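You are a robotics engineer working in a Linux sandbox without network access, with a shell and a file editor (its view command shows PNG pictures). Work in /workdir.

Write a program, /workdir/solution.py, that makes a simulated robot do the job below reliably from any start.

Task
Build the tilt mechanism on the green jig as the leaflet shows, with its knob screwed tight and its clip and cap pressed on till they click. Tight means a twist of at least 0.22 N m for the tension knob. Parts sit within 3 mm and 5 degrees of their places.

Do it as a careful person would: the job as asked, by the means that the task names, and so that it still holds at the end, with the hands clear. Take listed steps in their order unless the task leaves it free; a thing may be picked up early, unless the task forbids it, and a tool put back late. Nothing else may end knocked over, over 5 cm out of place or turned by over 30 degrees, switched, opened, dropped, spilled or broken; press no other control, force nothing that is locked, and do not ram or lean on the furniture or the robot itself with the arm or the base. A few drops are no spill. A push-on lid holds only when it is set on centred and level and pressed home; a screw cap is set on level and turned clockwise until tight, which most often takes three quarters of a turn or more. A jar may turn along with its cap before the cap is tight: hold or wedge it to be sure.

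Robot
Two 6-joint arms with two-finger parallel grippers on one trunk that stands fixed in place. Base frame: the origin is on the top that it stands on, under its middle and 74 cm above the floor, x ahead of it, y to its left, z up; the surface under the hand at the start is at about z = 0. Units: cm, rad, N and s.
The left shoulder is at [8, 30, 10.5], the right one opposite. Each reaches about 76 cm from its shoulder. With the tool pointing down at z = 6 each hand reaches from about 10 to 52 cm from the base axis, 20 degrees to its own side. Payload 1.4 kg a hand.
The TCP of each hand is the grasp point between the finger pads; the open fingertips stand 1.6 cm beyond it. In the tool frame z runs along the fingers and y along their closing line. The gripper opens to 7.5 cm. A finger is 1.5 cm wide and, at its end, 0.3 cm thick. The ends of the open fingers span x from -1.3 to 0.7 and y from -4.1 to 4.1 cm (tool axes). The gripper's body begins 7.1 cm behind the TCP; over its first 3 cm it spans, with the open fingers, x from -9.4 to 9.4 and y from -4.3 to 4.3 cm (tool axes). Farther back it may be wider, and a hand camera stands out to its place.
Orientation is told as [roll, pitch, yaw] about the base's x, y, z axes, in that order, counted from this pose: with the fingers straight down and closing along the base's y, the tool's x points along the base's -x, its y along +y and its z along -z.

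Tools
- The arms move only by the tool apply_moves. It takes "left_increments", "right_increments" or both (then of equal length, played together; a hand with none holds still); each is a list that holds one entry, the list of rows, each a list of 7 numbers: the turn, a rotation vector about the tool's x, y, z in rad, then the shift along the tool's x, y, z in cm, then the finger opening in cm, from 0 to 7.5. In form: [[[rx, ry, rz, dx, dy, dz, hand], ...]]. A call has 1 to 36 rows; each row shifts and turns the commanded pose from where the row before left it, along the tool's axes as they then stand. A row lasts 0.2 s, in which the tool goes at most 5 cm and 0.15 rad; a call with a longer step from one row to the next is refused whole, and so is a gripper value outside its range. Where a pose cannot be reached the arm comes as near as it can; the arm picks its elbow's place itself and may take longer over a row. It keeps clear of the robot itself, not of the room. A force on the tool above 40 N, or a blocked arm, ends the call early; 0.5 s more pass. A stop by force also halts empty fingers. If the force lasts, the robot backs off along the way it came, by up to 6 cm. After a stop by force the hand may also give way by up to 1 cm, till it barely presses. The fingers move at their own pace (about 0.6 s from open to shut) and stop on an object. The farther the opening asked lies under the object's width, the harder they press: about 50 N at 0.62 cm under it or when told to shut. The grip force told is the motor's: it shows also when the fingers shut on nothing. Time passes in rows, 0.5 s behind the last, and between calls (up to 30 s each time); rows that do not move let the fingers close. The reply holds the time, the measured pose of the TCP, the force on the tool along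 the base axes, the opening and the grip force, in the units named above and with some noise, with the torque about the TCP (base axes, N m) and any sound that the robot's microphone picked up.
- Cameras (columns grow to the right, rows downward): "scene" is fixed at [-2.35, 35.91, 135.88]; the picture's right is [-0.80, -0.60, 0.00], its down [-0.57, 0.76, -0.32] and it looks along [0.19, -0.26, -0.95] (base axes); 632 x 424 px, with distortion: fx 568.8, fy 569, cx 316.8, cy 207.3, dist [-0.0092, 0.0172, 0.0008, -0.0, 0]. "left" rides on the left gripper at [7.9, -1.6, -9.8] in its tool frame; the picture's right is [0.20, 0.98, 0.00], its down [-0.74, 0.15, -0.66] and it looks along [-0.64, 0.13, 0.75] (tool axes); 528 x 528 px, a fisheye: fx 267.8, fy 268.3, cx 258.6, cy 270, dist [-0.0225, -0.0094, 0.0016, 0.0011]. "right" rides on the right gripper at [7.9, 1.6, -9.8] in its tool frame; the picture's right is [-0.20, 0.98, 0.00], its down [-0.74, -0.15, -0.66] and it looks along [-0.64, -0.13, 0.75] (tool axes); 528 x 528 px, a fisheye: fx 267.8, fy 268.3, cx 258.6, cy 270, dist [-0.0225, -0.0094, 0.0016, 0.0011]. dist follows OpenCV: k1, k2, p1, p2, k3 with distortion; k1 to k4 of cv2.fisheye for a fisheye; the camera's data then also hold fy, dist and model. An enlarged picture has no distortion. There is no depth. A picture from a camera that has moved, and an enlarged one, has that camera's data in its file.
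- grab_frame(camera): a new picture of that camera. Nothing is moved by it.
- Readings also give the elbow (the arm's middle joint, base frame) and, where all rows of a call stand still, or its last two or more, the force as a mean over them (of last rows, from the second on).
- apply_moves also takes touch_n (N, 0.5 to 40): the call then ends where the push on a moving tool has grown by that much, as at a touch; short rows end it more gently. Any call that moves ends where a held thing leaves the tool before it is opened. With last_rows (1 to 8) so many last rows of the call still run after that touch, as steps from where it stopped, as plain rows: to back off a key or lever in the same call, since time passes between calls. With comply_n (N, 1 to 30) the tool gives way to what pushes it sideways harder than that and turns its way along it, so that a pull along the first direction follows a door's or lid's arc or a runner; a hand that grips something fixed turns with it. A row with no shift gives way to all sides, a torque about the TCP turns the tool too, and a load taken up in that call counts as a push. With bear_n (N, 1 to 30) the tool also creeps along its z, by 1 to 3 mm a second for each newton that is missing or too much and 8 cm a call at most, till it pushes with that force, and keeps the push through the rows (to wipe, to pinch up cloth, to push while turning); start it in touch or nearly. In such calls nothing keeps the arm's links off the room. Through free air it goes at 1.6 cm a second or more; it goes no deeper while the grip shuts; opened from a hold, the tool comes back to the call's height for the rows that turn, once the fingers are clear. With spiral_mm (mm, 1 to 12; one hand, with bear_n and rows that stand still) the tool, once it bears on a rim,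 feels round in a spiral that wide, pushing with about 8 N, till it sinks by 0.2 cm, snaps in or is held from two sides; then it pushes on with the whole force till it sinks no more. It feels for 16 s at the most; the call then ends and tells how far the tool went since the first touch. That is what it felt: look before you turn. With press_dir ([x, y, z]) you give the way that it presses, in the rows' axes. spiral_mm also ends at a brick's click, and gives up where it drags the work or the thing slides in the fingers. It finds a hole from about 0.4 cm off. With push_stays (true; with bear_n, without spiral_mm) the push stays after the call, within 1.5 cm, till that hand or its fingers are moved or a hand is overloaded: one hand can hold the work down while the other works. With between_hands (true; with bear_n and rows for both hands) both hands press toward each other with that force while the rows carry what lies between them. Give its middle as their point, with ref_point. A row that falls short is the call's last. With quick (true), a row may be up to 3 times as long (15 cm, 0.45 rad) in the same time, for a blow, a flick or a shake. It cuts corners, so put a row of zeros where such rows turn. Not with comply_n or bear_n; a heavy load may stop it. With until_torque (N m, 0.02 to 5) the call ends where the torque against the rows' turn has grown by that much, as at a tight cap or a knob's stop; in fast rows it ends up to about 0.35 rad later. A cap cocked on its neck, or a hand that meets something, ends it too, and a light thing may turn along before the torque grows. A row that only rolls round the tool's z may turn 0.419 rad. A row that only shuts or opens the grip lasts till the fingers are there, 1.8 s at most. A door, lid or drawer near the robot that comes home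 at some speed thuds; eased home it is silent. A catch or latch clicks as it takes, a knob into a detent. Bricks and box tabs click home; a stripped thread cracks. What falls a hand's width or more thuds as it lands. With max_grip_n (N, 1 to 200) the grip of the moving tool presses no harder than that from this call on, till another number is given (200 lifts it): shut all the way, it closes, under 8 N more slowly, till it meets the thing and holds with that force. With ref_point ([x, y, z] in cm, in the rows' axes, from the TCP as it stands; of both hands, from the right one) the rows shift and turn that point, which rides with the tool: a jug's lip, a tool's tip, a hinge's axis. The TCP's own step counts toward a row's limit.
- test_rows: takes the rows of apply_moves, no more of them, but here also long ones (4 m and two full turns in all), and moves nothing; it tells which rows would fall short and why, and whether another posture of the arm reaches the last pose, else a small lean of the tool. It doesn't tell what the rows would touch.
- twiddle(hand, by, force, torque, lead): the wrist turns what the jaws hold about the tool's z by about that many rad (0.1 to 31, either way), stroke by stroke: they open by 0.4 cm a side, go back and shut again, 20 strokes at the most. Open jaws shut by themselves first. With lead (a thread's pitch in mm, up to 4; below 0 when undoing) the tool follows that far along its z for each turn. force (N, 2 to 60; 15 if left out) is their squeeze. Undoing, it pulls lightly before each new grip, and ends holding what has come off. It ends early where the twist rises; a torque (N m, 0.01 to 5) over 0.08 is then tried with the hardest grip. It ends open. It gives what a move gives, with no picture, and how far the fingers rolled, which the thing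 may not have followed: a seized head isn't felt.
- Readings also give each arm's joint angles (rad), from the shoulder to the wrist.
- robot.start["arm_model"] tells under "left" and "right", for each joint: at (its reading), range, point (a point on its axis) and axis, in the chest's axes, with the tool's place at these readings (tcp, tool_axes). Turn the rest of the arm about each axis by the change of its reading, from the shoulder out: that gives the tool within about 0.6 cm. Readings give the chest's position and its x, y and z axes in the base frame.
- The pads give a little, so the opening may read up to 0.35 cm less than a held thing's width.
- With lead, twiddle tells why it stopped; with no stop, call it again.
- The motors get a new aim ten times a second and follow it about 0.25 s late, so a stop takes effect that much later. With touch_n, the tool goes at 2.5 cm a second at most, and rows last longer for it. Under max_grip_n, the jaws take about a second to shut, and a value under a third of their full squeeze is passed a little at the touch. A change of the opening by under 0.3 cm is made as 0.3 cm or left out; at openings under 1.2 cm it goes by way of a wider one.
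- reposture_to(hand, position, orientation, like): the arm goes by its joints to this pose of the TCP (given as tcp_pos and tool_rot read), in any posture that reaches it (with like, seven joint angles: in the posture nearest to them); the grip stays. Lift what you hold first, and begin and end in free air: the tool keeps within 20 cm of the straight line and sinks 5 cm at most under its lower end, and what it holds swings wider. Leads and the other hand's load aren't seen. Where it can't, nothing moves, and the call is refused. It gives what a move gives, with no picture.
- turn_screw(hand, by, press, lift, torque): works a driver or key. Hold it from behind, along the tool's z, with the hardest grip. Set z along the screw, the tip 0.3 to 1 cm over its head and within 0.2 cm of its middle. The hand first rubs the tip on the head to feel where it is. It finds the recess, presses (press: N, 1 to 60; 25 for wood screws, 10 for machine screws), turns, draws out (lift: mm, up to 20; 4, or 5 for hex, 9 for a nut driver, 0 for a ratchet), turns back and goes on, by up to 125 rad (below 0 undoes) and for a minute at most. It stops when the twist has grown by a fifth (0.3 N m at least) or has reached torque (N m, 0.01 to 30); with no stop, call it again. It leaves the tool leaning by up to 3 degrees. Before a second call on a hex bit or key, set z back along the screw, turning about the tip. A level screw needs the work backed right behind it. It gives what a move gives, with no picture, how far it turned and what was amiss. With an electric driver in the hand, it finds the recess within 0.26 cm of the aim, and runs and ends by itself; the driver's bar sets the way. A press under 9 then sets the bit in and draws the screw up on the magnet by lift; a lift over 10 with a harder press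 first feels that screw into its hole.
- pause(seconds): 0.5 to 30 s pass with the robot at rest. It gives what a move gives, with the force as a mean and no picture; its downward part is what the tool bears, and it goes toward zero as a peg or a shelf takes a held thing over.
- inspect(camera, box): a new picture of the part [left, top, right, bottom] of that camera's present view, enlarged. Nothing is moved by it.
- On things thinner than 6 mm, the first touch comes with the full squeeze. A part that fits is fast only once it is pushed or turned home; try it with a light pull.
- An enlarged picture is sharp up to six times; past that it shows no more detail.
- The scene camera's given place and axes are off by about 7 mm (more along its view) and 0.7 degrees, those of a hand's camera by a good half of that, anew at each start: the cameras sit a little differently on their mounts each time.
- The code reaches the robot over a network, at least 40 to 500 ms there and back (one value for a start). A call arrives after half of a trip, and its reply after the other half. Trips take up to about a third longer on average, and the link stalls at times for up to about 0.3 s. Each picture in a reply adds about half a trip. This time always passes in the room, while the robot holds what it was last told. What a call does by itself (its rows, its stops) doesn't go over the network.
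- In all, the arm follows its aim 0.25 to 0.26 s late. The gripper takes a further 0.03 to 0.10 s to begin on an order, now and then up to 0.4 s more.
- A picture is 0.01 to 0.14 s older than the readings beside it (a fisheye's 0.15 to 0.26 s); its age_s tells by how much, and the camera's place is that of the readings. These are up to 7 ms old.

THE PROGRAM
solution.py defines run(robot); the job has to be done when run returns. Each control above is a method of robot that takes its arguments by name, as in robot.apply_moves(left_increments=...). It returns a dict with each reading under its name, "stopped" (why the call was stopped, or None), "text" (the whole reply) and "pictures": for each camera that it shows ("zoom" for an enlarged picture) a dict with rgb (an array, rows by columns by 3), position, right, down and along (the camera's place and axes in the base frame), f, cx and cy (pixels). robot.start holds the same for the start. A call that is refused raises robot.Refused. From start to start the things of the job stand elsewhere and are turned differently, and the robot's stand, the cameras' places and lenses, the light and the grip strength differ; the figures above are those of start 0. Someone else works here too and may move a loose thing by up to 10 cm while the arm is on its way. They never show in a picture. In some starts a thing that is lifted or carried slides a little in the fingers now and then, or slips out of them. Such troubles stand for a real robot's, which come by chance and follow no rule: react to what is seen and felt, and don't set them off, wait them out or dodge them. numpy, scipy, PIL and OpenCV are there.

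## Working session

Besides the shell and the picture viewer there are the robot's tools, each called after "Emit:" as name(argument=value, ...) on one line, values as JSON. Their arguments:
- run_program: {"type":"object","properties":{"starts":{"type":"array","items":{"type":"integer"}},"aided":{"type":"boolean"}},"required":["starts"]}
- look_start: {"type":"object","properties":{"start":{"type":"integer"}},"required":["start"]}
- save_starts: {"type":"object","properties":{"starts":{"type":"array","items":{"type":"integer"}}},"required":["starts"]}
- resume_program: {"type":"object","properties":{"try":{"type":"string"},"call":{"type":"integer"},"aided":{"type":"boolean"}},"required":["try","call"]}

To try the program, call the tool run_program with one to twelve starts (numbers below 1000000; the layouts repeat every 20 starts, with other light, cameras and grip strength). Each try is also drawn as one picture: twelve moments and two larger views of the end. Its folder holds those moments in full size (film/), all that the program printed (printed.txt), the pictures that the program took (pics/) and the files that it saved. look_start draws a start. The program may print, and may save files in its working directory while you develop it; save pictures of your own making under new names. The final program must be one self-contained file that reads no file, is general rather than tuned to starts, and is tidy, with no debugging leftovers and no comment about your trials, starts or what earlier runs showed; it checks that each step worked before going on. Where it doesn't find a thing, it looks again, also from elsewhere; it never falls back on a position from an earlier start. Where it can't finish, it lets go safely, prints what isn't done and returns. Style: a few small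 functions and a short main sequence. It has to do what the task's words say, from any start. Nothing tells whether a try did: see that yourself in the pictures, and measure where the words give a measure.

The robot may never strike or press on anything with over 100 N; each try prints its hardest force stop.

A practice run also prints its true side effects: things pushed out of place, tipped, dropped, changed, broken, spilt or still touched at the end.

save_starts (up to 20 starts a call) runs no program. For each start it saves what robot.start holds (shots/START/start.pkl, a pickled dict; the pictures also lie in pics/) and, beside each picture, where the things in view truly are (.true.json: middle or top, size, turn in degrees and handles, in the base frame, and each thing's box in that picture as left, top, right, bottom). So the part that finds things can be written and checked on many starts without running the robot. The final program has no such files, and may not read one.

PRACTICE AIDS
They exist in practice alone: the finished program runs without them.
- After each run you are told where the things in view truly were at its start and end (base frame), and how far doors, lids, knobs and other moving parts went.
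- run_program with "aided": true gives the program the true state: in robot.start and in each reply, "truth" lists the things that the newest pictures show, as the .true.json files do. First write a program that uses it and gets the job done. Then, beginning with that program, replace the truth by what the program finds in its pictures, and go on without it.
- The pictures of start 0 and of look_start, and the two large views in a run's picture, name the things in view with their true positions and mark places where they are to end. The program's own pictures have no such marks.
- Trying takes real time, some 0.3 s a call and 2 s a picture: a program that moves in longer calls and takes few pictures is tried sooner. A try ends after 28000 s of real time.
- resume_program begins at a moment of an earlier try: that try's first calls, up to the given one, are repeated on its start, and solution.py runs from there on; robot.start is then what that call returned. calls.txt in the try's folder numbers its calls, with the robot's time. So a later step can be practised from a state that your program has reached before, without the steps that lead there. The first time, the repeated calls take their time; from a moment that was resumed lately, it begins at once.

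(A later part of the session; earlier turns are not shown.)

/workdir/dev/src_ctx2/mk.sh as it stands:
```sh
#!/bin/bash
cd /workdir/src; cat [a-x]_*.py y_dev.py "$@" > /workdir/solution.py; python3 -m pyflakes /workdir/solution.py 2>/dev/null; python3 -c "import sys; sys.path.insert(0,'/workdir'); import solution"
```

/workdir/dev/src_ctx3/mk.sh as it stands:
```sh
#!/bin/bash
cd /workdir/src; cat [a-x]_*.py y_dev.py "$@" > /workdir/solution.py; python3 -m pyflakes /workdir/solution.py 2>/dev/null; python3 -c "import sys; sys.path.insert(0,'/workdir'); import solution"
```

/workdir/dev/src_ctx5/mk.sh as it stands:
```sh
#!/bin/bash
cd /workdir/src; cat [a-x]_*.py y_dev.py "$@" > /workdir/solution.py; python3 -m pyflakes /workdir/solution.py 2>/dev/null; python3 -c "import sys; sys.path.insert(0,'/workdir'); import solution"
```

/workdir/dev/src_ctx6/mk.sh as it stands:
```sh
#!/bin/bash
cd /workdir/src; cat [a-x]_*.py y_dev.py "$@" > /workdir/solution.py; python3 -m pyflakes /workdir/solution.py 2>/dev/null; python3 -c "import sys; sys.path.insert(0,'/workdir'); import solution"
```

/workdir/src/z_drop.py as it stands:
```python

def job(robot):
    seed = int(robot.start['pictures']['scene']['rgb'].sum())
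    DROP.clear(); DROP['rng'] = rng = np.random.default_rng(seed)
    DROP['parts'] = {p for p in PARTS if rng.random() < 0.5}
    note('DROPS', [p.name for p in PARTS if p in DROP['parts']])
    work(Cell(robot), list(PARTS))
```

```bash
cd /workdir/src; cat g_cell.py h_hand.py
```

```text
# ---------------------------------------------------------------- the work cell

SURE = 0.75
EMPTY = 0.3
LEAST_SHARE = {JIG: 0.4, STOP: 0.55, LEVER: 0.45, HOUSING: 0.45, PIN: 0.45, CLIP: 0.25, CUP: 0.55, SPRING: 0.45, DISC: 0.6,
               KNOB: 0.38, CAP: 0.4}
SEARCH_ORDER = [CLIP, SPRING, CAP, PIN, HOUSING, KNOB, LEVER, CUP, DISC, STOP]


class SceneCamera:
    name, height_error = "scene", 0.15

    def __init__(self, robot):
        self.robot, self.pose = robot, camera_pose(robot.start["pictures"]["scene"])

    def look(self, point=None, radius=0.0):
        return shoot(self.robot, self.name, self.pose, point, radius)


class Cell:
    """The arms, the scene camera, the part in hand, and where everything else is believed to be."""

    def __init__(self, robot):
        self.arms, self.scene = [Arm(robot, "left"), Arm(robot, "right")], SceneCamera(robot)
        self.base, self.places, self.fixtures = np.eye(4), {}, {ROBOT: np.eye(4)}
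        self.fallen, self.before, self.load = set(), None, None

    def take_origin(self, jig):
        """From now on, tells all poses in the jig's frame."""
        self.base = inv(flat(jig[:3, 3] * (1, 1, 0), heading(jig)))
        self.places, self.fixtures = {JIG: np.eye(4)}, {ROBOT: self.base}
        self.scene.pose = self.base @ self.scene.pose
        for arm in self.arms:
            arm.base = self.base

    def shapes(self, but=None):
        return [(thing.shape, place) for thing, place in self.places.items() if thing is not but]

    def obstacles(self, but=None):
        """The table and all that is known to be on it, as one shape."""
        world = Shape()
        world.solids.append(np.array([[0, 0, 1.0, 0]]))
        for shape, place in self.shapes(but) + list(self.fixtures.items()):
            world.add(shape, place)
        return world

    def travel(self, arm, goal):
        """Moves the other arm out of the way and this one to the goal."""
        for other in self.arms:
            if other is not arm:
                self.park(other)
        self.swing(arm, goal)

    def swing(self, arm, goal):
        load = [(self.load.part.shape, self.load.held)] if self.load and self.load.arm is arm else []
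        for _ in range(2):
            free = arm.swing(route(arm, goal, load, self.obstacles()))
            if load and arm.width < EMPTY:
                raise Trouble(f"the {self.load.part.name} has slipped out of the fingers")
            if free:
                return
        arm.taboos.append(goal)
        raise Trouble(f"the {arm.name} arm is held up on its way")

    def park(self, arm):
        goal = arm.base @ hand_pose((8, 52 * arm.side, 17), 1.45 * arm.side, 0.2)
        if norm(gap(arm.tool, goal)[3:]) > 6:
            self.swing(arm, goal)


def view_of(cell, arm, point):
    """A tool pose from which the hand camera looks down on this point, or None."""
    out = point - carry(arm.base, arm.chain.points[0])
    for height, lean in itertools.product((30, 26, 22), (0.2, 0.35, 0.05, 0.5, -0.1, 0.65)):
        axes = hand_pose(Z, np.arctan2(out[1], out[0]), lean)[:3, :3]
        ray = axes @ (-0.25, 0, 0.97)
        tool = pose(point + ray * height / ray[2] - axes @ arm.given_mount[:3, 3], axes)
        room = min(clearance([tool], hand_shapes(arm, 7.5), cell.obstacles())[0], tool[2, 3] - 10)
        if room > 4 and arm.reach(tool)[1] > 0.08 and arm.can_take([tool]):
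            return tool
    return None


def lookouts(cell):
    """Yields cameras that overlook the table: the scene camera, then the hands' cameras from place to place."""
    for arm in cell.arms:
        cell.park(arm)
    arm.rest()
    yield cell.scene
    for arm in cell.arms:
        for x, y in ((22, 48), (46, 42), (28, 26), (48, 20), (38, 2), (18, 8)):
            tool = view_of(cell, arm, carry(cell.base, (x, y * arm.side, 0)))
            if tool is not None:
                arm.fingers(7.5)
                cell.travel(arm, tool)
                arm.rest()
                yield arm


def take_stock(cell, part):
    """Keeps a picture of everything but this part, so that it stands out if it falls."""
    cell.before = picture = next(lookouts(cell)).look()
    for hull in part.shape.hulls if part in cell.places else ():
        paint(picture.tone, [picture.pixels(carry(cell.places[part], hull))[:, ::-1]])


def search(cell, camera, thing, near=None):
    """Looks closely near a pose and at the likely places in the camera's view; the thing's pose, or None."""
    fallen = thing in cell.fallen
    known = masks = cell.shapes(thing) + [item for item in cell.fixtures.items() if item[0] is not REST]

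    def fit_near(guess):
        if fallen and (thing.disorder(guess) or not thing.lying):
            return examine_fallen(camera, thing, guess, known, cell.obstacles(thing), guess is near)
        return examine(camera, thing, guess, known)

    best, least = Fit(None) if near is None else fit_near(near), LEAST_SHARE[thing]
    if best.share > (least if fallen else SURE) and best.count > 15:
        return best.pose
    picture = camera.look()
    if fallen and camera is cell.scene:
        blank_out(picture, cell.before, cell.base)
        masks, least = [], 0.8 * least
        dump_scene(picture)
    rest = thing.tipped(thing.falls.rests[0]) if fallen else pose(thing.lying * Z)
    for score, guess in guesses(thing, rest, picture, cell.base, masks):
        if near is None or norm(carry(guess, thing.middle) - carry(near, thing.middle)) < 14:
            note("guess", thing.name, float(score), guess[:3, 3])
            best = max(best, fit_near(guess), key=lambda fit: fit.share * (fit.count > 15))
            if best.share > (least if fallen else SURE):
                break
    expected = near is not None and best.count > 15 and norm(gap(near, best.pose)[3:]) < 1.5
    return best.pose if best.share > least * (0.75 if expected else 1) and best.count > 15 else None


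def remember(cell, thing, place):
    cell.places[thing] = place
    if thing is PIN and not PIN.disorder(place):
        cell.fixtures[REST] = place


def find(cell, things, cameras):
    """Searches with these cameras, one after another, until all these things have a place."""
    for camera in cameras if any(thing not in cell.places for thing in things) else ():
        for thing in things:
            place = None if thing in cell.places else search(cell, camera, thing)
            if place is not None:
                remember(cell, thing, place)
        if all(thing in cell.places for thing in things):
            break


def survey(cell):
    """Finds the jig, what stands behind it and the parts, as far as the scene camera shows them."""
    find(cell, [JIG], (cell.scene for _ in lookouts(cell)))
    if JIG not in cell.places:
        raise Trouble("the green jig is nowhere to be seen")
    cell.take_origin(cell.places[JIG])
    judge.base = cell.base
    fit = locate(JIG.shape, [cell.scene.look(np.zeros(3), 18)], np.eye(4), [0.012] * 3 + [1.5] * 3, 2.0)
    note("scene jig", fit.share, gap(np.eye(4), fit.pose))
    if fit.share > LEAST_SHARE[JIG]:
        cell.scene.pose = inv(fit.pose) @ cell.scene.pose
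    picture = cell.scene.look()
    fit = locate(LEAFLET, [picture], pose(24 * X), [0.01, 0.01, 0.1, 15, 15, 0.5], 16,
                 yawed(pose(24 * X), (-0.12, -0.08, -0.04, 0.04, 0.08, 0.12)))
    note("leaflet", fit.share, fit.pose[:3, 3])
    if fit.share > 0.35:
        cell.fixtures[LEAFLET] = fit.pose
    cell.fixtures[cartons(picture, cell.base, cell.shapes() + list(cell.fixtures.items()))] = cell.base
    find(cell, SEARCH_ORDER, [cell.scene])


def study_fingers(arm):
    """Finds how the hand camera sits, from pictures of the fingers."""
    for opening in (2.0, 4.0, 6.0):
        arm.fingers(opening)
        arm.rest()
        pictures = [Picture(picture.data, arm.given_mount) for picture in (arm.look(arm.tool[:3, 3], 4.5), arm.look())]
        fit = locate(hand_shape(round(arm.width, 2), arm.side), pictures, np.eye(4), [0.007] * 3 + [0.8] * 3, 1.6)
        note("fingers", arm.name, fit.share, gap(np.eye(4), fit.pose), arm.width)
        arm.finger_fit = max(fit, arm.finger_fit or fit, key=lambda one: one.share)
    arm.calibrate()


def viewpoints(cell, arm, count):
    """Tool poses from which the jig is seen, as unlike each other as the arm allows."""
    bearing = np.arctan2(*-carry(arm.base, arm.chain.points[0])[1::-1])
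    tools = []
    for yaw, lean, roll, height in itertools.product((0, -0.5, 0.5, -1.0, 1.0), (0.35, 0.1, 0.55), (0, -0.3, 0.3), (24, 28)):
        axes = hand_pose(Z, bearing + yaw, lean)[:3, :3] @ rot(X * roll)
        ray = axes @ (-0.36, 0, 0.93)
        tools.append(pose(ray * height / ray[2] - axes @ arm.given_mount[:3, 3], axes))
    tools = np.array(tools)
    joints, slack = arm.reach(tools)
    good = (slack > 0.08) & (tools[:, 2, 3] > 13) & (clearance(tools, hand_shapes(arm, 7.5), cell.obstacles()) > 4.5)
    if not good.any():
        raise Trouble(f"the {arm.name} hand can't get over the jig")
    tools, joints, chosen = tools[good], joints[good], [0]
    while len(chosen) < count:
        chosen.append(np.argmax(norm(joints[:, None] - joints[chosen], axis=2).min(axis=1)))
    return tools[chosen]


def study_jig(cell, arm):
    """Calibrates the arm on several views of the jig."""
    arm.fingers(7.5)
    for tool in viewpoints(cell, arm, 12):
        cell.travel(arm, tool)
        arm.rest()
        picture = arm.look()
        reach = 6.0 if len(arm.views) < 3 else 3.0
        fit = locate(JIG.shape, [picture], np.eye(4), [0.1] * 3 + [3.0] * 3, reach, yawed(np.eye(4), (-0.07, 0.07)))
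        note("view", arm.name, fit.share, gap(np.eye(4), fit.pose))
        if fit.share > 0.6:
            arm.views.append((arm.joints, inv(fit.pose) @ picture.pose))
            arm.calibrate()
        if len(arm.views) == 7:
            break
    if len(arm.views) < 4:
        raise Trouble(f"the {arm.name} camera doesn't see the jig")


# ---------------------------------------------------------------- handling a part

STIFFNESS = 12.0
PADS = np.array([0.2, 0.0, 1.0])
NOSE = {PIN: 8.25 * X}
FIXED = np.r_[[0.02] * 3, [0.5] * 3]
IN_HAND = np.array([0.01, 0.03, 0.02, 0.15, 0.03, 0.1])
SLID = np.array([0.02, 0.15, 0.04, 0.6, 0.05, 0.6])


def sight(cell, arm, part, guess, reach):
    """Fits a part near its guessed pose in new pictures of the hand camera."""
    arm.rest()
    pictures = close_ups(arm, part, guess, reach)
    fit = locate(part.shape, pictures, guess, part.spread(guess, arm.height_error), reach, blockers=cell.shapes(part))
    fit.pose = part.turned_like(fit.pose, guess)
    note("sight", part.name, fit.share, fit.count, gap(guess, fit.pose), fit.pose[2, 3])
    show(pictures[-1], (part.shape, fit.pose))
    return fit


def grip_spread(tool, place, spread):
    """The covariance of a held part's pose, from a spread that is told about the pads, in the tool's axes."""
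    link = np.kron(np.eye(2), tool[:3, :3])
    link[3:, :3] = np.cross(tool[:3, :3].T, place[:3, 3] - carry(tool, PADS)).T
    return link @ np.diag(spread ** 2) @ link.T


class Load:
    """A part in a hand: its pose in the tool's frame, where it is to go, and the jig's pose as that arm sees it."""

    def __init__(self, part, plan, origin):
        self.part, self.arm, self.hold, self.goal, self.seats = part, plan.arm, plan.hold, plan.goal, plan.seats
        held = inv(self.arm.tool) @ origin @ plan.tilt
        self.held = self.taken = shifted(held, -Y * carry(held, plan.hold.point)[1])
        self.jig, self.origin, self.grasp, self.arm.sounds = np.eye(4), origin @ plan.tilt, inv(held), []

    @property
    def pose(self):
        return self.arm.tool @ self.held

    @property
    def clicked(self):
        """Whether the part has snapped in, and hasn't popped out again."""
        return "snap" in "".join(self.arm.sounds).split("pop")[-1]

    def tool_at(self, shift):
        """The tool's pose when the part is this far from its goal."""
        return self.jig @ shifted(self.goal, shift) @ inv(self.held)

    def offset(self):
        return gap(self.jig @ self.goal, self.pose)[3:] @ self.jig[:3, :3]

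    def left(self):
        """How far the part still has to go along its way."""
        return -self.offset() @ self.part.way

    def check(self):
        if not 0.8 * self.hold.width - 0.1 < self.arm.width < self.hold.width + 0.4:
            raise Trouble(f"the {self.part.name} isn't between the fingers")

    def refit(self, pictures, others):
        """Finds how the part sits in the fingers; only a clearly better fit shows that it has slid."""
        shape, tool = self.part.shape, self.arm.tool
        taken = tool @ self.taken
        fit = refine(shape, pictures, self.pose, grip_spread(tool, taken, IN_HAND), (0.15, 0.1, 0.06, 0.05), others, taken)
        angles = (0.05, 0.12, 0.2, 0.3, 0.42, 0.55, 0.7, 0.85)[:8 if self.part.size > 4 else 3]
        swung = [tool @ pivoted(PADS, angle * way) @ self.held for angle in angles for way in (Y, -Y)]
        slid = locate(shape, pictures, self.pose, grip_spread(tool, self.pose, SLID), 0.9, swung, others)
        has_slid = merit(slid) > 1.2 * merit(fit) + 8
        note("   refit", fit.share, fit.count, gap(self.taken, inv(tool) @ fit.pose), "slid", slid.share, slid.count, gap(self.taken, inv(tool) @ slid.pose), "TAKEN" * bool(has_slid))
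        self.held = inv(tool) @ (slid if has_slid else fit).pose
        if has_slid:
            self.taken = self.held
        if norm(rotvec(self.grasp @ self.held)) > 0.35:
            raise Trouble(f"the {self.part.name} has swung round in the fingers")


def hover(cell, part):
    """Brings a hand over the part; where it has been moved, finds it again and plans anew."""
    for _ in range(6):
        find(cell, [part], lookouts(cell))
        if part not in cell.places:
            raise Trouble(f"the {part.name} is nowhere to be seen")
        expected = cell.places[part]
        plan = plan_carry(cell.arms, part, expected, cell.obstacles(part))
        arm = plan.arm
        note("plan", part.name, plan.cost, plan.arm.name, plan.hold.width, heading(cell.places[part] @ plan.grasp @ pose(axes=DOWN)), np.arccos(-plan.grasp[2, 2]), plan.goal[:3, 3], rotvec(plan.tilt), 'goal tilt', np.arccos(np.clip(plan.goal[2, 2], -1, 1)), plan.seats)
        arm.fingers(plan.hold.width + play_at(part, expected))
        cell.travel(arm, withdrawn(arm, plan.tool_on(expected)))
        arm.rest()
        del cell.places[part]
        place = search(cell, arm, part, expected)
        if place is not None:
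            remember(cell, part, part.turned_like(place, expected))
            note("hover", gap(expected, cell.places[part]))
            moved = norm(gap(expected, cell.places[part]) * [12, 12, 12, 1, 1, 1])
            if moved < 2.5 and part.disorder(place) == part.disorder(expected):
                return plan
    raise Trouble(f"the {part.name} keeps turning up elsewhere")


def pick(cell, part):
    """Takes the part up in such a way that it can be brought on."""
    plan = hover(cell, part)
    arm, place = plan.arm, cell.places[part]
    for back, within in ((2.0, 0.3), (0.0, 0.1)):
        arm.settle(backed(plan.tool_on(place), back), within)
        fit = sight(cell, arm, part, place, 0.6)
        if fit.share < 0.25 or norm(gap(place, fit.pose)[3:]) > 1.0:
            raise Trouble(f"the {part.name} is no longer under the hand")
        place = fit.pose
    arm.settle(plan.tool_on(place), 0.2)
    if arm.force[2] > 12:
        arm.move(np.r_[0, 0, 0, (arm.force[2] - 4) / STIFFNESS * Z])
    load = Load(part, plan, place)
    arm.fingers(0, max_grip_n=plan.hold.force)
    arm.rest()
    note("grip", arm.width, arm.reply[arm.name + "_gripper_force"], arm.force, load.held[:3, 3])
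    load.check()
    cell.load = load
    arm.glide(shifted(arm.tool, lift_off(part, place, cell.obstacles(part))))
    arm.rest()
    load.check()
    del cell.places[part]
    pictures = close_ups(arm, part, load.pose, 0.5)
    load.refit(pictures, cell.shapes())
    show(pictures[-1], (part.shape, load.pose))
    return load


def let_go(cell):
    """Opens the fingers a little and draws them back."""
    load, cell.load = cell.load, None
    load.arm.fingers(load.hold.width + 0.9, max_grip_n=200)
    cell.places[load.part] = load.goal
    load.arm.glide(withdrawn(load.arm, load.arm.tool))


def set_down(cell, place):
    """Puts the held part down at this place off the jig; where it has swung, the table turns it back."""
    load = cell.load
    hanging = -carry(place @ load.grasp @ load.held, load.part.shape.skin)[:, 2].min()
    if hanging > 0.7:
        load.held = inv(load.grasp)
    load.goal, load.jig = place, np.eye(4)
    cell.travel(load.arm, load.tool_at((RAISE + max(0.0, hanging)) * Z))
    load.arm.glide(load.tool_at(0.8 * Z))
    load.arm.settle(load.tool_at(0.1 * Z), 0.2, pace=0.4)
    let_go(cell)
    if place[2, 2] < 0.99 and place[2, 3] < 3:
        cell.places[load.part] = load.part.laid(place)


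def observe(cell, load, point):
    """Finds the jig and the held part in new pictures."""
    arm, part = load.arm, load.part
    arm.rest()
    load.check()
    pictures = [arm.look(), arm.look(point, 4.0)]
    others = [(shape, load.jig @ place) for shape, place in cell.shapes(JIG)]
    seen = refine(JIG.shape, pictures, load.jig, FIXED, (0.4, 0.25, 0.15, 0.1, 0.06, 0.05), others + [(part.shape, load.pose)])
    load.jig = seen.pose
    note("   jig", seen.share, seen.count, gap(np.eye(4), load.jig))
    load.refit(pictures if part.size > 4 else pictures[::-1], [(shape, load.jig @ place) for shape, place in cell.shapes()])
    load.pictures = pictures


def align(cell, load, shift):
    """Brings the held part near its goal plus shift, by sight."""
    for _ in range(4):
        observe(cell, load, carry(load.jig @ shifted(load.goal, shift), NOSE.get(load.part, 0 * X)))
        miss = gap(load.arm.tool, load.tool_at(shift))
        note("align", "miss", miss, judge(load.part, load.pose, load.jig))
        if norm(miss * [8, 8, 8, 1, 1, 1]) < 0.3:
            break
        load.arm.settle(load.tool_at(shift), 0.15, pace=0.7)
    show(load.pictures[1], (JIG.shape, load.jig), (load.part.shape, load.pose)); show(load.pictures[0], (JIG.shape, load.jig), (load.part.shape, load.pose)); del load.pictures


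def rub(arm, way, angle, reach):
    """Moves the hand to and fro across the way that it pushes."""
    across = rot(way * angle) @ circle(way, 1)[0]
    arm.play([shifted(arm.aim, reach * np.sin(row * np.pi / 4) * across) for row in range(1, 9)])


def slide_in(load, aside, until):
    """Steers the part to its mouth and feeds it on till it is that far from its seat, with a few rubs where it catches."""
    arm, way = load.arm, load.part.way
    ahead, lag = arm.error(shifted(arm.tool, way))[3:], 0.4 + 0.45 * norm(way[:2])
    hanging, rubs = min(0.0, gap(arm.reading, arm.aim)[3:] @ ahead), 0
    for _ in range(70):
        load.check()
        left, behind = load.left(), gap(arm.reading, arm.aim)[3:] @ ahead - hanging
        note("   push", left, "lag", behind, "off", gap(load.jig @ load.goal, load.pose), arm.force, arm.width)
        if left < until + 0.1 or (behind > lag and rubs >= (1 if left < until + 0.3 else 2 if left > load.part.mouth - 0.4 else 6)):
            break
        if behind > lag:
            rub(arm, ahead / norm(ahead), 1.57 * rubs + 0.5 * (rubs // 2), 0.3 + 0.04 * rubs)
            rubs += 1
        elif left > load.part.mouth + 0.1:
            arm.move(np.r_[0, 0, 0, 0.2 * ahead] + 0.6 * arm.error(load.tool_at(aside - left * way)), 0.3)
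        else:
            arm.move(np.r_[0, 0, 0, ahead * min(0.5, lag + 0.15 - behind)], 0.3)
    return left < until + 0.5


def press(load, most, far):
    """Pushes the part's way till it clicks, the tool has gone that far or trails its command by most."""
    arm, way = load.arm, load.part.way
    start, ahead = arm.tool, arm.error(shifted(arm.tool, way))[3:]
    for _ in range(30):
        behind, gone = gap(arm.reading, arm.aim)[3:] @ ahead, gap(start, arm.tool)[3:] @ way
        note("   press", gone, far, "lag", behind, "off", gap(start, arm.tool), arm.force, arm.width)
        if behind > most or gone > far or load.clicked or not arm.move(np.r_[0, 0, 0, ahead * 0.3], 0.3):
            break
```

```bash
cd /workdir/src; cat i_job.py y_dev.py
```

```text
# ---------------------------------------------------------------- the steps of the job

TIGHT = 0.55
PROUD = {CLIP: 1.5, KNOB: 0.6, CAP: 0.3}
PUSH = {PIN: 1.2, CLIP: 2.3, CAP: 1.3}
PECKS = 0.16 * np.array(sorted(itertools.product(range(-3, 4), range(-2, 3)), key=lambda at: np.hypot(0.8 * at[0], at[1]))[:17])


def peck_offsets(load):
    """Offsets at which to try the part, first along the line of sight, which the camera judges least well."""
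    way = load.part.way
    across = np.cross(way, carry(load.pose, NOSE.get(load.part, 0 * X)) - (load.arm.tool @ load.arm.mount())[:3, 3])
    return list(PECKS @ [np.cross(across, way), across] / norm(across))


def feed(cell, load, aside):
    """Aims the held part at its seat and feeds it in; tells whether it has gone in."""
    arm, part = load.arm, load.part
    proud = PROUD.get(part, 0.0)
    arm.glide(load.tool_at(part.before(0.9) + aside), 1.0)
    align(cell, load, part.before(0.7) + aside)
    for station in (part.mouth - 1.0, 3.3) if part is HOUSING else ():
        slide_in(load, aside, station)
        observe(cell, load, carry(load.pose, -5.7 * X))
        if load.left() > station + 0.6:
            return False
        arm.settle(load.tool_at(load.offset()), 0.08, np.array([1, 1, 0]))
    if not slide_in(load, aside, proud):
        return False
    press(load, PUSH.get(part, 0.5), load.left() + 0.5)
    arm.glide(arm.tool)
    observe(cell, load, carry(load.jig, load.goal[:3, 3]))
    note("FED", part.name, load.left(), load.clicked, gap(load.jig @ load.goal, load.pose), judge(part))
    show(load.pictures[1], (JIG.shape, load.jig), (load.part.shape, load.pose)); del load.pictures
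    return load.clicked or load.left() < min(proud, 0.6) + (0.3 if part is CAP else 0.6)


def insert(cell, load):
    """Brings the held part into its seat. Where it jams, draws it back; where it misses, aims a little aside."""
    arm, part = load.arm, load.part
    cell.travel(arm, load.tool_at(part.before(1.3)))
    offsets = peck_offsets(load)
    for _ in range(len(offsets)):
        note("PECK", part.name, offsets[0])
        if feed(cell, load, offsets[0]):
            return
        if load.left() > part.mouth - 0.6:
            offsets.pop(0)
        arm.glide(shifted(arm.tool, (load.left() - part.mouth - 1.3) * part.way), 0.7)
    raise Trouble(f"the {part.name} doesn't go into its seat")


def circling(cell, load, tool):
    """The tool's pose turned clockwise about the stud, in steps of 0.07 rad, as far as the arm can take it."""
    axis = load.jig @ pose(STUD)
    tools = np.array([axis @ flat(yaw=-0.07 * step) @ inv(axis) @ tool for step in range(40)])
    good = (load.arm.reach(tools)[1] > 0.12) & (clearance(tools, hand_shapes(load.arm, 6.0), cell.obstacles(KNOB)) > 0.5)
    return tools[:np.argmin(np.r_[good, False])]


def nearest(stroke, tool):
    return np.argmin(norm(gap(stroke, tool)[:, :3], axis=1))


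def tighten(arm, stroke):
    """Turns on in small steps along the stroke while the twist is high; tells whether the knob got tight."""
    for count, tool in enumerate(stroke[nearest(stroke, arm.tool) + 1:]):
        arm.trace(tool[None])
        arm.rest()
        note("   twist", arm.torque, gap(arm.reading, arm.aim), arm.width)
        if arm.torque[2] > TIGHT or (count > 1 and arm.torque[2] < TIGHT / 3):
            break
    return arm.torque[2] > TIGHT


def screw(cell, load):
    """Turns the knob down the stud, stroke by stroke, until it is tight."""
    arm = load.arm
    grips = [load.jig @ hand_pose(STUD + 11.6 * Z, yaw, 0.45) @ pose(-TIPS) for yaw in np.arange(-0.6, 2.4, 0.1)]
    stroke = max((circling(cell, load, tool) for tool in grips), key=len)
    note("stroke", len(stroke), len(stroke) and heading(stroke[0] @ pose(axes=DOWN)))
    if len(stroke) < 6:
        raise Trouble("the hand can't turn the tension knob")
    first = circling(cell, load, shifted(arm.tool, -0.4 * Z))
    if len(first) > 2:
        arm.trace(first[2::2], until_torque=0.35)
    for _ in range(int(60 / 0.07 / len(stroke))):
        arm.glide(arm.tool)
        arm.fingers(6.0)
        arm.trace(shifted(stroke, 0.3 * Z)[nearest(stroke, arm.tool)::-2])
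        arm.fingers(0)
        free = arm.trace(stroke[2::2], until_torque=0.35)
        note("turned", free, arm.torque, gap(arm.reading, arm.aim), arm.width)
        load.check()
        if not free and tighten(arm, stroke):
            return
    raise Trouble("the tension knob doesn't get tight")


def thumb(cell, load):
    """Presses on the part's top with the shut fingertips."""
    arm, top = load.arm, load.goal[:3, 3] + load.part.shape.skin[:, 2].max() * Z
    yaw = heading(arm.tool @ pose(axes=DOWN))
    tools = np.array([load.jig @ hand_pose(top, yaw, lean) @ pose(-TIPS) for lean in np.arange(0.05, 0.6, 0.05)])
    tool = tools[np.argmin(strain(arm, tools, Z, 0.0, cell.obstacles(load.part)) + 0.1 * np.arange(len(tools)))]
    arm.fingers(0)
    arm.glide(shifted(tool, 2.5 * Z))
    arm.settle(shifted(tool, 1.3 * Z), 0.1)
    press(load, PUSH[load.part] + 0.5, 2.5)
    note("THUMB", load.clicked, gap(tool, arm.tool))
    arm.glide(shifted(arm.tool, 2.0 * Z))
    arm.glide(withdrawn(arm, arm.tool))


def confirm(cell, load):
    """Looks whether the part that has been let go sits in its seat."""
    part, seat = load.part, load.jig @ load.goal
    fit = sight(cell, load.arm, part, seat, 0.6)
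    off = gap(seat, fit.pose)
    note("CONFIRM", part.name, fit.share, off, judge(part))


def build_in(cell, part):
    """Takes the part, by way of a spot on the table if need be, and fits it."""
    for _ in range(5):
        load = pick(cell, part)
        practice_drop(part)
        if load.seats:
            break
        set_down(cell, load.goal)
        if not part.disorder(load.goal):
            cell.fallen.discard(part)
    else:
        raise Trouble(f"the {part.name} can't be brought into a good grip")
    checkpoint(part.name + " held", cell)
    insert(cell, load)
    if part is KNOB:
        screw(cell, load)
    load.arm.glide(load.arm.tool)
    let_go(cell)
    confirm(cell, load)
    if part in (CLIP, CAP):
        for _ in range(2):
            if not load.clicked:
                thumb(cell, load)
        if not load.clicked:
            raise Trouble(f"the {part.name} doesn't click")


def free_hands(cell):
    """After a mishap, puts back what is still held and lifts the open hands off the work."""
    load = cell.load
    if load and load.arm.width > EMPTY:
        inside = norm(load.offset() + load.left() * load.part.way) < 3 and load.left() < load.part.mouth + 1
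        load.arm.glide(shifted(load.arm.tool, (load.left() - load.part.mouth - 1.5) * load.part.way if inside else Z), 0.7)
        set_down(cell, load.origin)
    cell.load = None
    for arm in cell.arms:
        if arm.grip == 0:
            arm.fingers(arm.width + 1.0, max_grip_n=200)
        if arm.tool[2, 3] < 15:
            arm.glide(withdrawn(arm, arm.tool))


def install(cell, part):
    take_stock(cell, part)
    for _ in range(5):
        try:
            return build_in(cell, part)
        except Trouble as trouble:
            note("TROUBLE", trouble); print(trouble)
            last = trouble
            cell.fallen.add(part)
            free_hands(cell)
    raise last


def prepare(cell):
    survey(cell)
    for arm in cell.arms:
        study_fingers(arm)
    for arm in cell.arms:
        study_jig(cell, arm)
        note('flaws', arm.flaws / FLAW_SPREAD)
    find(cell, SEARCH_ORDER, lookouts(cell))


def work(cell, todo):
    try:
        if JIG not in cell.places: prepare(cell)
        while todo:
            checkpoint(todo[0].name, cell)
            install(cell, todo[0])
            todo.pop(0)
    except Trouble as trouble:
        print(f"Stopped: {trouble}. Not fitted: {', '.join(part.name for part in todo)}.")
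    for arm in cell.arms:
        cell.park(arm)


import pickle as _pk, time as _tm, os as _os
np.set_printoptions(precision=2, suppress=True, linewidth=220)
_T0 = _tm.time(); _LOG = []; _N = [0]
def _fmt(a):
    if isinstance(a, np.ndarray):
        if a.shape == (6,): a = np.r_[np.degrees(a[:3]), a[3:]]
        return '[' + ' '.join(f'{v:.2f}' for v in a.ravel()) + ']'
    return f'{a:.2f}' if isinstance(a, float) else str(a)
def note(*args):
    with open('notes.txt', 'a') as f: f.write(f'{len(_LOG):4d} ' + ' '.join(_fmt(a) for a in args) + '\n')
def overlay(pic, *items):
    im = (255 * (pic.data['rgb'] / 255.) ** .7).astype(np.uint8)
    for j, (shape, T) in enumerate(items):
        m, uv, n = pic.outline(shape, T)
        for p, q in zip(uv, n):
            t = np.array([-q[1], q[0]]) * 1.0
            cv2.line(im, tuple(((p - t) * 16).astype(int)), tuple(((p + t) * 16).astype(int)), [(255, 0, 255), (0, 255, 255), (255, 255, 0)][j % 3], 1, cv2.LINE_AA, 4)
    return im
def show(pic, *items):
    _os.makedirs('ov', exist_ok=True); _N[0] += 1
    cv2.imwrite(f'ov/{len(_LOG):04d}_{_N[0]:03d}.jpg', overlay(pic, *items)[:, :, ::-1], [1, 92])
def dump_scene(pic):
    _os.makedirs('ov', exist_ok=True); cv2.imwrite(f'ov/{len(_LOG):04d}_000.jpg', np.clip(np.exp(pic.tone) - 16, 0, 255).astype(np.uint8)[:, :, ::-1])
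DROP = dict(parts=set())
def practice_drop(part):
    if part in DROP['parts']: DROP['parts'].remove(part); DROP['now'] = True
class Spy:
    """Logs every call; can first replay the log of an earlier try."""
    def __init__(s, robot, replay=None, upto=0):
        s.robot, s.start, s.old = robot, robot.start, []
        if replay:
            s.start, old = _pk.load(open(replay, 'rb')); s.old = old[:upto]
        s.Refused = getattr(robot, 'Refused', Exception)
    def __getattr__(s, name):
        def call(**kw):
            if len(_LOG) < len(s.old):
                n, k, r = s.old[len(_LOG)]
                assert n == name, (len(_LOG), n, name)
                r = dict(r)
                if r.get('pictures'): r['pictures'] = {c: dict(p, rgb=cv2.imdecode(p['rgb'], 1)) for c, p in r['pictures'].items()}
            elif name == 'apply_moves' and DROP.get('now') and len(next(iter(kw.values()))[0]) > 4:
                key = next(iter(kw)); rows = [list(x) for x in kw[key][0]]; k = DROP['rng'].integers(0, len(rows) - 1); DROP['now'] = False
                for row in rows[k:]: row[6] = 7.5
                s.robot.apply_moves(**{key: [rows[:k + 3]]})
                r = dict(s.robot.apply_moves(**{key: [[[0] * 7]]}), stopped='practice'); note('PRACTICE DROP at row', k, 'of', len(rows))
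            else:
                r = getattr(s.robot, name)(**kw)
            keep = dict(r)
            if r.get('pictures'): keep['pictures'] = {c: dict(p, rgb=cv2.imencode('.png', p['rgb'])[1]) for c, p in r['pictures'].items()}
            _LOG.append((name, kw, keep)); judge.feed(r)
            extra = [l for l in r['text'].split('\n') if not l.startswith(('time', 'left_', 'right_', 'chest', 'left joints allow', 'right joints allow', 'stops so far')) and l.strip()]
            if name not in ('grab_frame', 'inspect', 'test_rows') and extra: note('   >>', name, ' | '.join(extra)[:300])
            return r
        return call
    def save(s):
        _pk.dump((s.start, _LOG), open('calls.pkl', 'wb'))
        note('real time', _tm.time() - _T0, 'cpu', _tm.process_time())
def _named():
    g = dict(globals()); d = {k: v for k, v in g.items() if isinstance(v, (Part, Shape)) or (isinstance(v, type) and v.__module__ == Part.__module__)}
    for p in PARTS:
        d[p.name + '.shape'] = p.shape
        for i, h in enumerate(p.holds + p.falls.holds): d[f'{p.name}.{i}'] = h
    return d
def checkpoint(tag, *state):
    ids = {id(v): k for k, v in _named().items()}
    class P(_pk.Pickler):
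        def persistent_id(s, o): return 'robot' if isinstance(o, Spy) else ids.get(id(o))
    _os.makedirs('cp', exist_ok=True); note('CHECKPOINT', tag)
    with open(f'cp/{len(_LOG)}.pkl', 'wb') as f: P(f).dump(state)
def restore(robot, run, call):
    import glob
    d = dict(_named(), robot=robot)
    class U(_pk.Unpickler):
        def persistent_load(s, k): return d[k]
    _LOG.extend([('old', {}, {})] * call)
    robot.start = _pk.load(open(glob.glob(f'/workdir/runs/{run}*/calls.pkl')[0], 'rb'))[0]
    judge.jig = None; judge.feed(robot.start)
    return U(open(glob.glob(f'/workdir/runs/{run}*/cp/{call}.pkl')[0], 'rb')).load()
def true_places(start):
    t = {x['name']: x for x in start['truth']}
    jig = pose([*t['mounting plate']['centre'][:2], 0]); out = {}
    for part in PARTS:
        x = t.get(part.name)
        if x is None: continue
        turn, off = {'height lever': (90, 5.4), 'rocker housing': (0, 6.3), 'pivot pin': (90, -3.35), 'pin clip': (90, 0)}.get(part.name, (0, 0))
        out[part] = inv(jig) @ flat([*x['centre'][:2], part.lying], np.radians(x['yaw'] + turn)) @ pose([off, 0, 0])
    return jig, out

class _Judge:
    """True state beside an estimate, in aided runs."""
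    base = np.eye(4); truth = {}; jig = None
    def feed(s, r):
        for t in r.get('truth') or []:
            s.truth[t['name']] = t
            if t['name'] == 'mounting plate' and s.jig is None: s.jig = np.array([*t['centre'][:2], 0])
    def __call__(s, thing, place=None, jig=None):
        t = s.truth.get(thing.name)
        if t is None or s.jig is None: return ''
        c = np.array(t['centre']) - s.jig
        if jig is not None:
            lo, hi = thing.shape.skin.min(0), thing.shape.skin.max(0)
            return f"est-true {_fmt(carry(inv(jig) @ place, (lo + hi) / 2) - c)} tilt {t['tilt']}"
        if place is None: return f"TRUE {_fmt(c)} yaw {t['yaw']} tilt {t['tilt']}"
        T = true_places(dict(truth=[t, dict(name='mounting plate', centre=s.jig)]))[1][thing]
        d = norm(carry(T, thing.middle) - carry(place, thing.middle))
        return f"{'RIGHT' if d < 2 else 'WRONG'} {d:.2f} {np.degrees(wrap(heading(place) - heading(T), 2 * np.pi / thing.symmetry)) if thing.symmetry < 9 else 0:.1f}"
judge = _Judge()
def run(robot):
    spy = Spy(robot); judge.truth = {}; judge.jig = None; judge.feed(robot.start)
    try: job(spy)
    finally: spy.save()
```

```bash
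cd /workdir/src; ./mk.sh z_drop.py; cat ../dev/nt.sh; cat ../dev/ov.py; df -h /workdir | tail -1; du -sh /workdir/runs
```

```text
#!/bin/bash
# nt.sh RUN_DIR FROM TO : notes with push runs folded
awk -v a=$2 -v b=$3 '$1>=a && $1<=b' /workdir/runs/$1/notes.txt | grep -vE "${4:-XXXX}" | awk '/ (push|press) /{if(!q)print; q++; l=$0; next} {if(q>1)print l; q=0; print}' | cut -c1-${W:-190}
"""ov.py RUN[:START] cols size FROM-TO|N ... : montage of overlays by call number"""
import sys,glob,cv2,os
sys.path.insert(0,'/workdir/dev')
from view import montage
run,*st=sys.argv[1].split(':')
d=sorted(glob.glob(f'/workdir/runs/{int(run):03d}_start{st[0] if st else "*"}'))[0] if run!='w' else '/tmp/w'
fs=[]
for a in sys.argv[4:]:
    lo,hi=(a.split('-')+[a])[:2]
    fs+=[f for f in sorted(glob.glob(d+'/ov/*.jpg')) if int(lo)<=int(os.path.basename(f)[:4])<=int(hi)]
montage([cv2.imread(f)[:,:,::-1] for f in fs],'/workdir/pics/a.png',int(sys.argv[2]),int(sys.argv[3]),[os.path.basename(f)[:4] for f in fs]); print(len(fs))
/dev/vda        252G  7.0G   75G   9% /
5.4G	/workdir/runs
```

Emit:
run_program(starts=[144,145,147,148], aided=true)

```text
start 144: the program ran to its end; ended at 1731 s after 1188 calls; force stops 0; side effects: none; picture: runs/028_start144/film.png
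truly, at the start (base frame, cm): rubber stop middle [51.5, 12.7, 0.7], turned 0.0 degrees; height lever middle [30.2, 36.5, 0.7], turned -77.0 degrees; rocker housing middle [32.1, 19.7, 2.6], turned 32.0 degrees; pivot pin middle [41.3, -22.5, 2.6], turned -103.0 degrees; spring cup middle [26.7, -32.5, 0.6], turned 111.0 degrees; tension spring middle [42.5, -44.1, 2.0], turned -52.0 degrees; thrust disc middle [52.7, -26.6, 0.5], turned -162.0 degrees; pin clip middle [40.3, -27.3, 3.8], turned -103.0 degrees; tension knob middle [25.0, -6.0, 1.5], turned -87.0 degrees; knob cap middle [47.2, 17.5, 0.9], turned -38.0 degrees; pin rest middle [40.8, -24.9, 1.4], turned -103.0 degrees; mounting plate middle [41.4, -2.0, 6.6], turned -90.0 degrees; stock box middle [69.9, 45.0, 4.5], turned -87.0 degrees; stock box middle [68.9, -48.0, 5.0], turned -92.0 degrees; tilt mechanism leaflet middle [66.8, -2.0, 13.3], turned -90.0 degrees
truly, at the end (base frame, cm): height lever middle [35.9, 2.1, 2.0], turned -90.0 degrees; rocker housing middle [41.5, -1.9, 5.4], turned -90.0 degrees; pivot pin middle [41.4, -2.5, 3.9], turned -90.0 degrees; spring cup middle [41.3, -8.2, 6.0], turned -165.0 degrees; tension spring middle [41.3, -8.2, 7.7], turned 13.0 degrees; thrust disc middle [41.4, -8.2, 10.1], turned 164.0 degrees; pin clip middle [45.2, -2.5, 4.1], turned -89.0 degrees; tension knob middle [41.4, -8.2, 12.1], turned -122.0 degrees; knob cap middle [41.4, -8.2, 13.7], turned -77.0 degrees
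the rubber stop has slipped out of the fingers
the height lever has slipped out of the fingers
the rocker housing has slipped out of the fingers
the spring cup has slipped out of the fingers
the tension spring has slipped out of the fingers
the thrust disc has slipped out of the fingers
the knob cap has slipped out of the fingers
the knob cap isn't between the fingers

start 145: the program ran to its end; ended at 1370 s after 1038 calls; force stops 1, the hardest at 45 N; side effects: none; picture: runs/028_start145/film.png
truly, at the start (base frame, cm): rubber stop middle [29.2, 19.1, 0.7], turned -41.0 degrees; height lever middle [41.5, 44.1, 0.7], turned -74.0 degrees; rocker housing middle [21.9, 26.5, 2.6], turned 86.0 degrees; pivot pin middle [39.4, -3.9, 2.6], turned -91.0 degrees; spring cup middle [48.3, -10.1, 0.6], turned 8.0 degrees; tension spring middle [27.7, -8.0, 2.0], turned -85.0 degrees; thrust disc middle [28.2, -30.7, 0.5], turned 8.0 degrees; pin clip middle [39.4, -8.7, 3.8], turned -91.0 degrees; tension knob middle [21.9, -2.1, 1.5], turned 91.0 degrees; knob cap middle [43.1, 32.3, 0.9], turned -33.0 degrees; mounting plate middle [41.4, 13.0, 6.6], turned -90.0 degrees; tilt mechanism leaflet middle [63.6, 26.1, 13.3], turned -86.0 degrees; pin rest middle [39.5, -6.3, 1.4], turned -91.0 degrees; stock box middle [68.9, -33.0, 5.0], turned -92.0 degrees; stock box middle [69.9, 60.0, 4.5], turned -87.0 degrees
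truly, at the end (base frame, cm): height lever middle [36.0, 16.9, 2.0], turned -89.0 degrees; rocker housing middle [41.4, 13.1, 5.4], turned -89.0 degrees; pivot pin middle [41.5, 12.5, 3.9], turned -89.0 degrees; spring cup middle [41.5, 6.7, 6.0], turned 36.0 degrees; tension spring middle [41.5, 6.7, 7.7], turned -70.0 degrees; thrust disc middle [41.4, 6.8, 10.1], turned 99.0 degrees; pin clip middle [45.2, 12.5, 4.1], turned -90.0 degrees; tension knob middle [41.4, 6.8, 12.1], turned 83.0 degrees; knob cap middle [41.4, 6.8, 13.7], turned 179.0 degrees
the height lever has slipped out of the fingers
the pivot pin has slipped out of the fingers
the knob cap has slipped out of the fingers

start 147: the program ran to its end; ended at 162 s after 136 calls; force stops 0; side effects: none; picture: runs/028_start147/film.png
truly, at the start (base frame, cm): rubber stop middle [24.9, 17.1, 0.7], turned 97.0 degrees; height lever middle [32.2, 27.4, 0.7], turned 171.0 degrees; rocker housing middle [43.5, 25.8, 2.6], turned -107.0 degrees; pivot pin middle [39.6, -19.9, 2.6], turned -77.0 degrees; spring cup middle [23.6, -28.8, 0.6], turned 15.0 degrees; tension spring middle [50.0, -19.8, 2.0], turned -150.0 degrees; thrust disc middle [32.4, -38.0, 0.5], turned 1.0 degrees; pin clip middle [40.8, -24.6, 3.8], turned -77.0 degrees; tension knob middle [23.1, 1.1, 1.5], turned 161.0 degrees; knob cap middle [16.5, 28.2, 0.9], turned 89.0 degrees; pin rest middle [40.3, -22.3, 1.4], turned -77.0 degrees; mounting plate middle [41.4, -2.0, 6.6], turned -90.0 degrees; stock box middle [69.9, 45.0, 4.5], turned -87.0 degrees; stock box middle [68.9, -48.0, 5.0], turned -92.0 degrees; tilt mechanism leaflet middle [66.8, -2.0, 13.3], turned -90.0 degrees
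truly, at the end (base frame, cm): height lever middle [32.2, 27.4, 0.7], turned 171.0 degrees; rocker housing middle [43.5, 25.8, 2.6], turned -107.0 degrees; pivot pin middle [39.6, -19.9, 2.6], turned -77.0 degrees; spring cup middle [23.6, -28.8, 0.6], turned 15.0 degrees; tension spring middle [50.0, -19.8, 2.0], turned -150.0 degrees; thrust disc middle [32.4, -38.0, 0.5], turned 1.0 degrees; pin clip middle [40.8, -24.6, 3.8], turned -77.0 degrees; knob cap middle [16.5, 28.2, 0.9], turned 89.0 degrees
no hand can take the rubber stop where it lies
no hand can take the rubber stop where it lies
no hand can take the rubber stop where it lies
no hand can take the rubber stop where it lies
no hand can take the rubber stop where it lies
Stopped: no hand can take the rubber stop where it lies. Not fitted: rubber stop, height lever, rocker housing, pivot pin, pin clip, spring cup, tension spring, thrust disc, tension knob, knob cap.

start 148: the program ran to its end; ended at 3318 s after 2204 calls; force stops 0; side effects: none; picture: runs/028_start148/film.png
truly, at the start (base frame, cm): rubber stop middle [31.5, 45.5, 0.7], turned 108.0 degrees; height lever middle [48.4, 39.8, 0.7], turned 151.0 degrees; rocker housing middle [20.9, 11.5, 2.6], turned 123.0 degrees; pivot pin middle [27.9, -3.6, 2.6], turned -84.0 degrees; spring cup middle [15.3, -11.7, 0.6], turned 29.0 degrees; tension spring middle [46.8, -13.2, 2.0], turned 16.0 degrees; thrust disc middle [24.0, -17.8, 0.5], turned -147.0 degrees; pin clip middle [28.6, -8.4, 3.8], turned -84.0 degrees; tension knob middle [39.1, -13.7, 1.5], turned -106.0 degrees; knob cap middle [53.2, 23.9, 0.9], turned 95.0 degrees; mounting plate middle [41.4, 13.0, 6.6], turned -90.0 degrees; pin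 rest middle [28.3, -6.0, 1.4], turned -84.0 degrees; stock box middle [68.9, -33.0, 5.0], turned -92.0 degrees; tilt mechanism leaflet middle [66.8, 13.0, 13.3], turned -90.0 degrees; stock box middle [69.9, 60.0, 4.5], turned -87.0 degrees
truly, at the end (base frame, cm): height lever middle [35.9, 17.0, 2.0], turned -90.0 degrees; rocker housing middle [41.4, 13.0, 5.4], turned -90.0 degrees; pivot pin middle [41.1, 12.4, 3.9], turned -90.0 degrees; spring cup middle [15.3, -11.7, 0.6], turned 29.0 degrees; tension spring middle [46.8, -13.2, 2.0], turned 16.0 degrees; thrust disc middle [24.0, -17.8, 0.5], turned -147.0 degrees; pin clip middle [47.9, 11.3, 4.1], turned 94.0 degrees; tension knob middle [39.1, -13.7, 1.5], turned -106.0 degrees; knob cap middle [53.2, 23.9, 0.9], turned 95.0 degrees
the rubber stop has slipped out of the fingers
the rubber stop isn't between the fingers
the height lever has slipped out of the fingers
the rocker housing isn't between the fingers
the rocker housing has slipped out of the fingers
the rocker housing isn't between the fingers
the pin clip has slipped out of the fingers
the pin clip doesn't go into its seat
the pin clip doesn't click
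the pin clip doesn't go into its seat
the pin clip doesn't go into its seat
Stopped: the pin clip doesn't go into its seat. Not fitted: pin clip, spring cup, tension spring, thrust disc, tension knob, knob cap.
```

```bash
cd /workdir/runs; cat 028_start147/notes.txt | cut -c1-200 | head -70
```

```text
   0 DROPS ['rubber stop', 'rocker housing', 'pin clip', 'spring cup', 'thrust disc']
   4 guess green jig 0.50 [41.67 -1.33 0.00]
   5 examine green jig scene 0.93 512.62 [42.46 -2.38 -1.53] 0.08 
   6 scene jig 0.93 [0.30 -0.10 0.01 0.00 -0.01 -1.53]
   7 leaflet 0.63 [25.53 0.45 0.08]
   8 guess pin clip 0.43 [0.84 -24.96 1.00]
   9 examine pin clip scene 0.59 73.88 [-0.57 -22.57 0.99] 12.76 RIGHT 0.03 -0.2
  10 guess tension spring 0.37 [9.85 -19.30 0.00]
  11 examine tension spring scene 0.58 45.00 [8.66 -17.85 -0.02] -0.08 RIGHT 0.08 0.0
  11 guess tension spring 0.19 [8.18 -16.97 0.00]
  12 examine tension spring scene 0.62 48.00 [8.65 -17.83 -0.01] -0.08 RIGHT 0.05 0.0
  13 guess knob cap 0.44 [-24.42 29.74 0.00]
  14 examine knob cap scene 0.57 72.37 [-24.98 30.27 -0.01] -0.08 RIGHT 0.10 0.0
  15 guess pivot pin 0.24 [-4.77 -18.74 2.60]
  16 examine pivot pin scene 0.74 143.00 [-5.09 -18.70 2.59] 12.45 RIGHT 0.08 -0.5
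  16 guess pivot pin 0.13 [21.63 53.87 2.60]
  17 examine pivot pin scene 0.15 26.74 [21.61 55.96 2.60] -30.07 WRONG 77.04 -43.1
  18 guess rocker housing 0.66 [3.87 34.08 0.00]
  19 examine rocker housing scene 0.93 386.83 [0.21 21.93 0.14] -106.93 RIGHT 0.24 0.1
  20 guess tension knob 0.35 [-15.46 -2.27 0.00]
  21 examine tension knob scene 0.17 34.43 [-16.06 -1.88 -0.00] 14.97 WRONG 5.46 -11.0
  21 guess tension knob 0.29 [-2.88 -64.95 0.00]
  22 examine tension knob scene 0.34 71.97 [-1.26 -66.95 0.00] -0.29 WRONG 72.09 18.7
  22 guess tension knob 0.22 [7.29 65.70 0.00]
  24 examine tension knob scene 0.41 57.17 [6.82 67.47 -0.00] 23.12 WRONG 69.10 -2.9
  24 guess tension knob 0.19 [-18.16 -26.27 0.00]
  25 examine tension knob scene 0.28 54.92 [-19.00 -24.41 0.00] 10.11 WRONG 27.52 -15.9
  26 guess height lever 0.39 [-5.79 -64.95 0.00]
  27 examine height lever scene 0.33 72.86 [-3.18 -64.41 0.01] -0.29 WRONG 93.81 98.7
  27 guess height lever 0.37 [22.55 37.29 0.00]
  28 examine height lever scene 0.28 58.60 [21.91 39.81 -0.01] -94.76 WRONG 35.28 4.2
  28 guess height lever 0.35 [2.69 -64.96 0.00]
  29 examine height lever scene 0.29 67.72 [0.59 -64.45 -0.01] 179.92 WRONG 95.11 -81.1
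  29 guess height lever 0.35 [20.88 -64.99 0.00]
  30 examine height lever scene 0.28 57.15 [11.60 -63.10 -0.00] 179.91 WRONG 96.18 -81.1
  31 guess spring cup 0.62 [-8.84 -36.28 0.00]
  32 examine spring cup scene 0.44 86.07 [-9.24 -35.57 0.00] -0.08 WRONG 12.25 0.0
  32 guess spring cup 0.48 [24.60 49.01 0.00]
  33 examine spring cup scene 0.36 68.14 [24.10 46.50 -0.00] -0.08 WRONG 84.42 0.0
  33 guess spring cup 0.46 [-17.50 -27.60 0.00]
  34 examine spring cup scene 0.64 124.94 [-17.82 -26.84 -0.01] -0.08 RIGHT 0.05 0.0
  35 guess thrust disc 0.80 [-8.84 -36.61 0.00]
  36 examine thrust disc scene 0.93 87.64 [-9.03 -36.01 -0.02] -0.08 RIGHT 0.03 0.0
  37 guess rubber stop 0.21 [-9.10 23.72 0.00]
  38 examine rubber stop scene 0.15 12.15 [-9.08 23.57 -0.00] -0.08 WRONG 8.67 0.0
  38 guess rubber stop 0.21 [23.94 50.34 0.00]
  39 examine rubber stop scene 0.29 22.95 [22.95 50.75 -0.00] -0.08 WRONG 50.58 0.0
  39 guess rubber stop 0.18 [-45.21 -63.23 0.00]
  40 examine rubber stop scene 0.25 20.04 [-45.89 -63.99 0.00] -0.08 WRONG 88.13 0.0
  44 fingers left 0.87 [0.12 -0.05 0.04 0.19 -0.48 -0.51] 2.00
  48 fingers left 0.89 [0.16 -0.09 0.02 0.20 -0.48 -0.54] 4.00
  52 fingers left 0.93 [0.06 -0.09 -0.01 0.22 -0.50 -0.55] 6.00
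  56 fingers right 0.89 [0.09 0.01 0.07 0.66 0.21 -0.25] 1.96
  60 fingers right 0.98 [0.01 -0.03 0.08 0.64 0.21 -0.23] 3.96
  64 fingers right 0.97 [-0.08 -0.09 0.10 0.64 0.20 -0.23] 5.96
  68 view left 0.91 [-3.99 4.02 1.71 -2.05 -0.50 0.19]
  71 view left 0.78 [0.88 0.39 -0.14 -0.07 0.57 -0.45]
  74 view left 0.92 [-0.62 -0.40 -0.04 0.04 -0.69 0.37]
  77 view left 0.81 [0.32 0.37 0.01 -0.06 0.16 -0.08]
  80 view left 0.75 [-0.15 -0.04 -0.17 -0.11 -0.28 -0.02]
  83 view left 0.88 [-0.01 0.01 -0.32 -0.06 -0.04 0.07]
  86 view left 0.90 [0.13 -0.29 -0.00 -0.05 -0.05 -0.02]
  86 flaws [0.30 -0.63 0.25 -0.31 1.92 -1.15 0.00 -0.57 -0.31 -0.53 -0.04 -0.25 1.24 0.33 0.55 0.37 -0.81 -0.93 0.44 -0.67 -0.35 0.38 -0.68 -0.36]
  91 view right 0.92 [-0.95 0.64 -0.10 -0.91 -0.12 -0.30]
  94 view right 0.85 [-0.52 -0.12 0.13 0.02 -0.19 -0.24]
  97 view right 0.93 [0.38 0.07 -0.03 -0.10 0.31 0.14]
 100 view right 0.85 [-0.32 0.24 -0.17 0.05 -0.21 -0.14]
 103 view right 0.80 [-0.15 0.05 0.01 -0.10 0.11 0.02]
 106 view right 0.93 [0.13 0.12 0.14 0.02 0.05 0.07]
 109 view right 0.90 [-0.12 -0.05 0.20 -0.12 0.04 -0.16]
```

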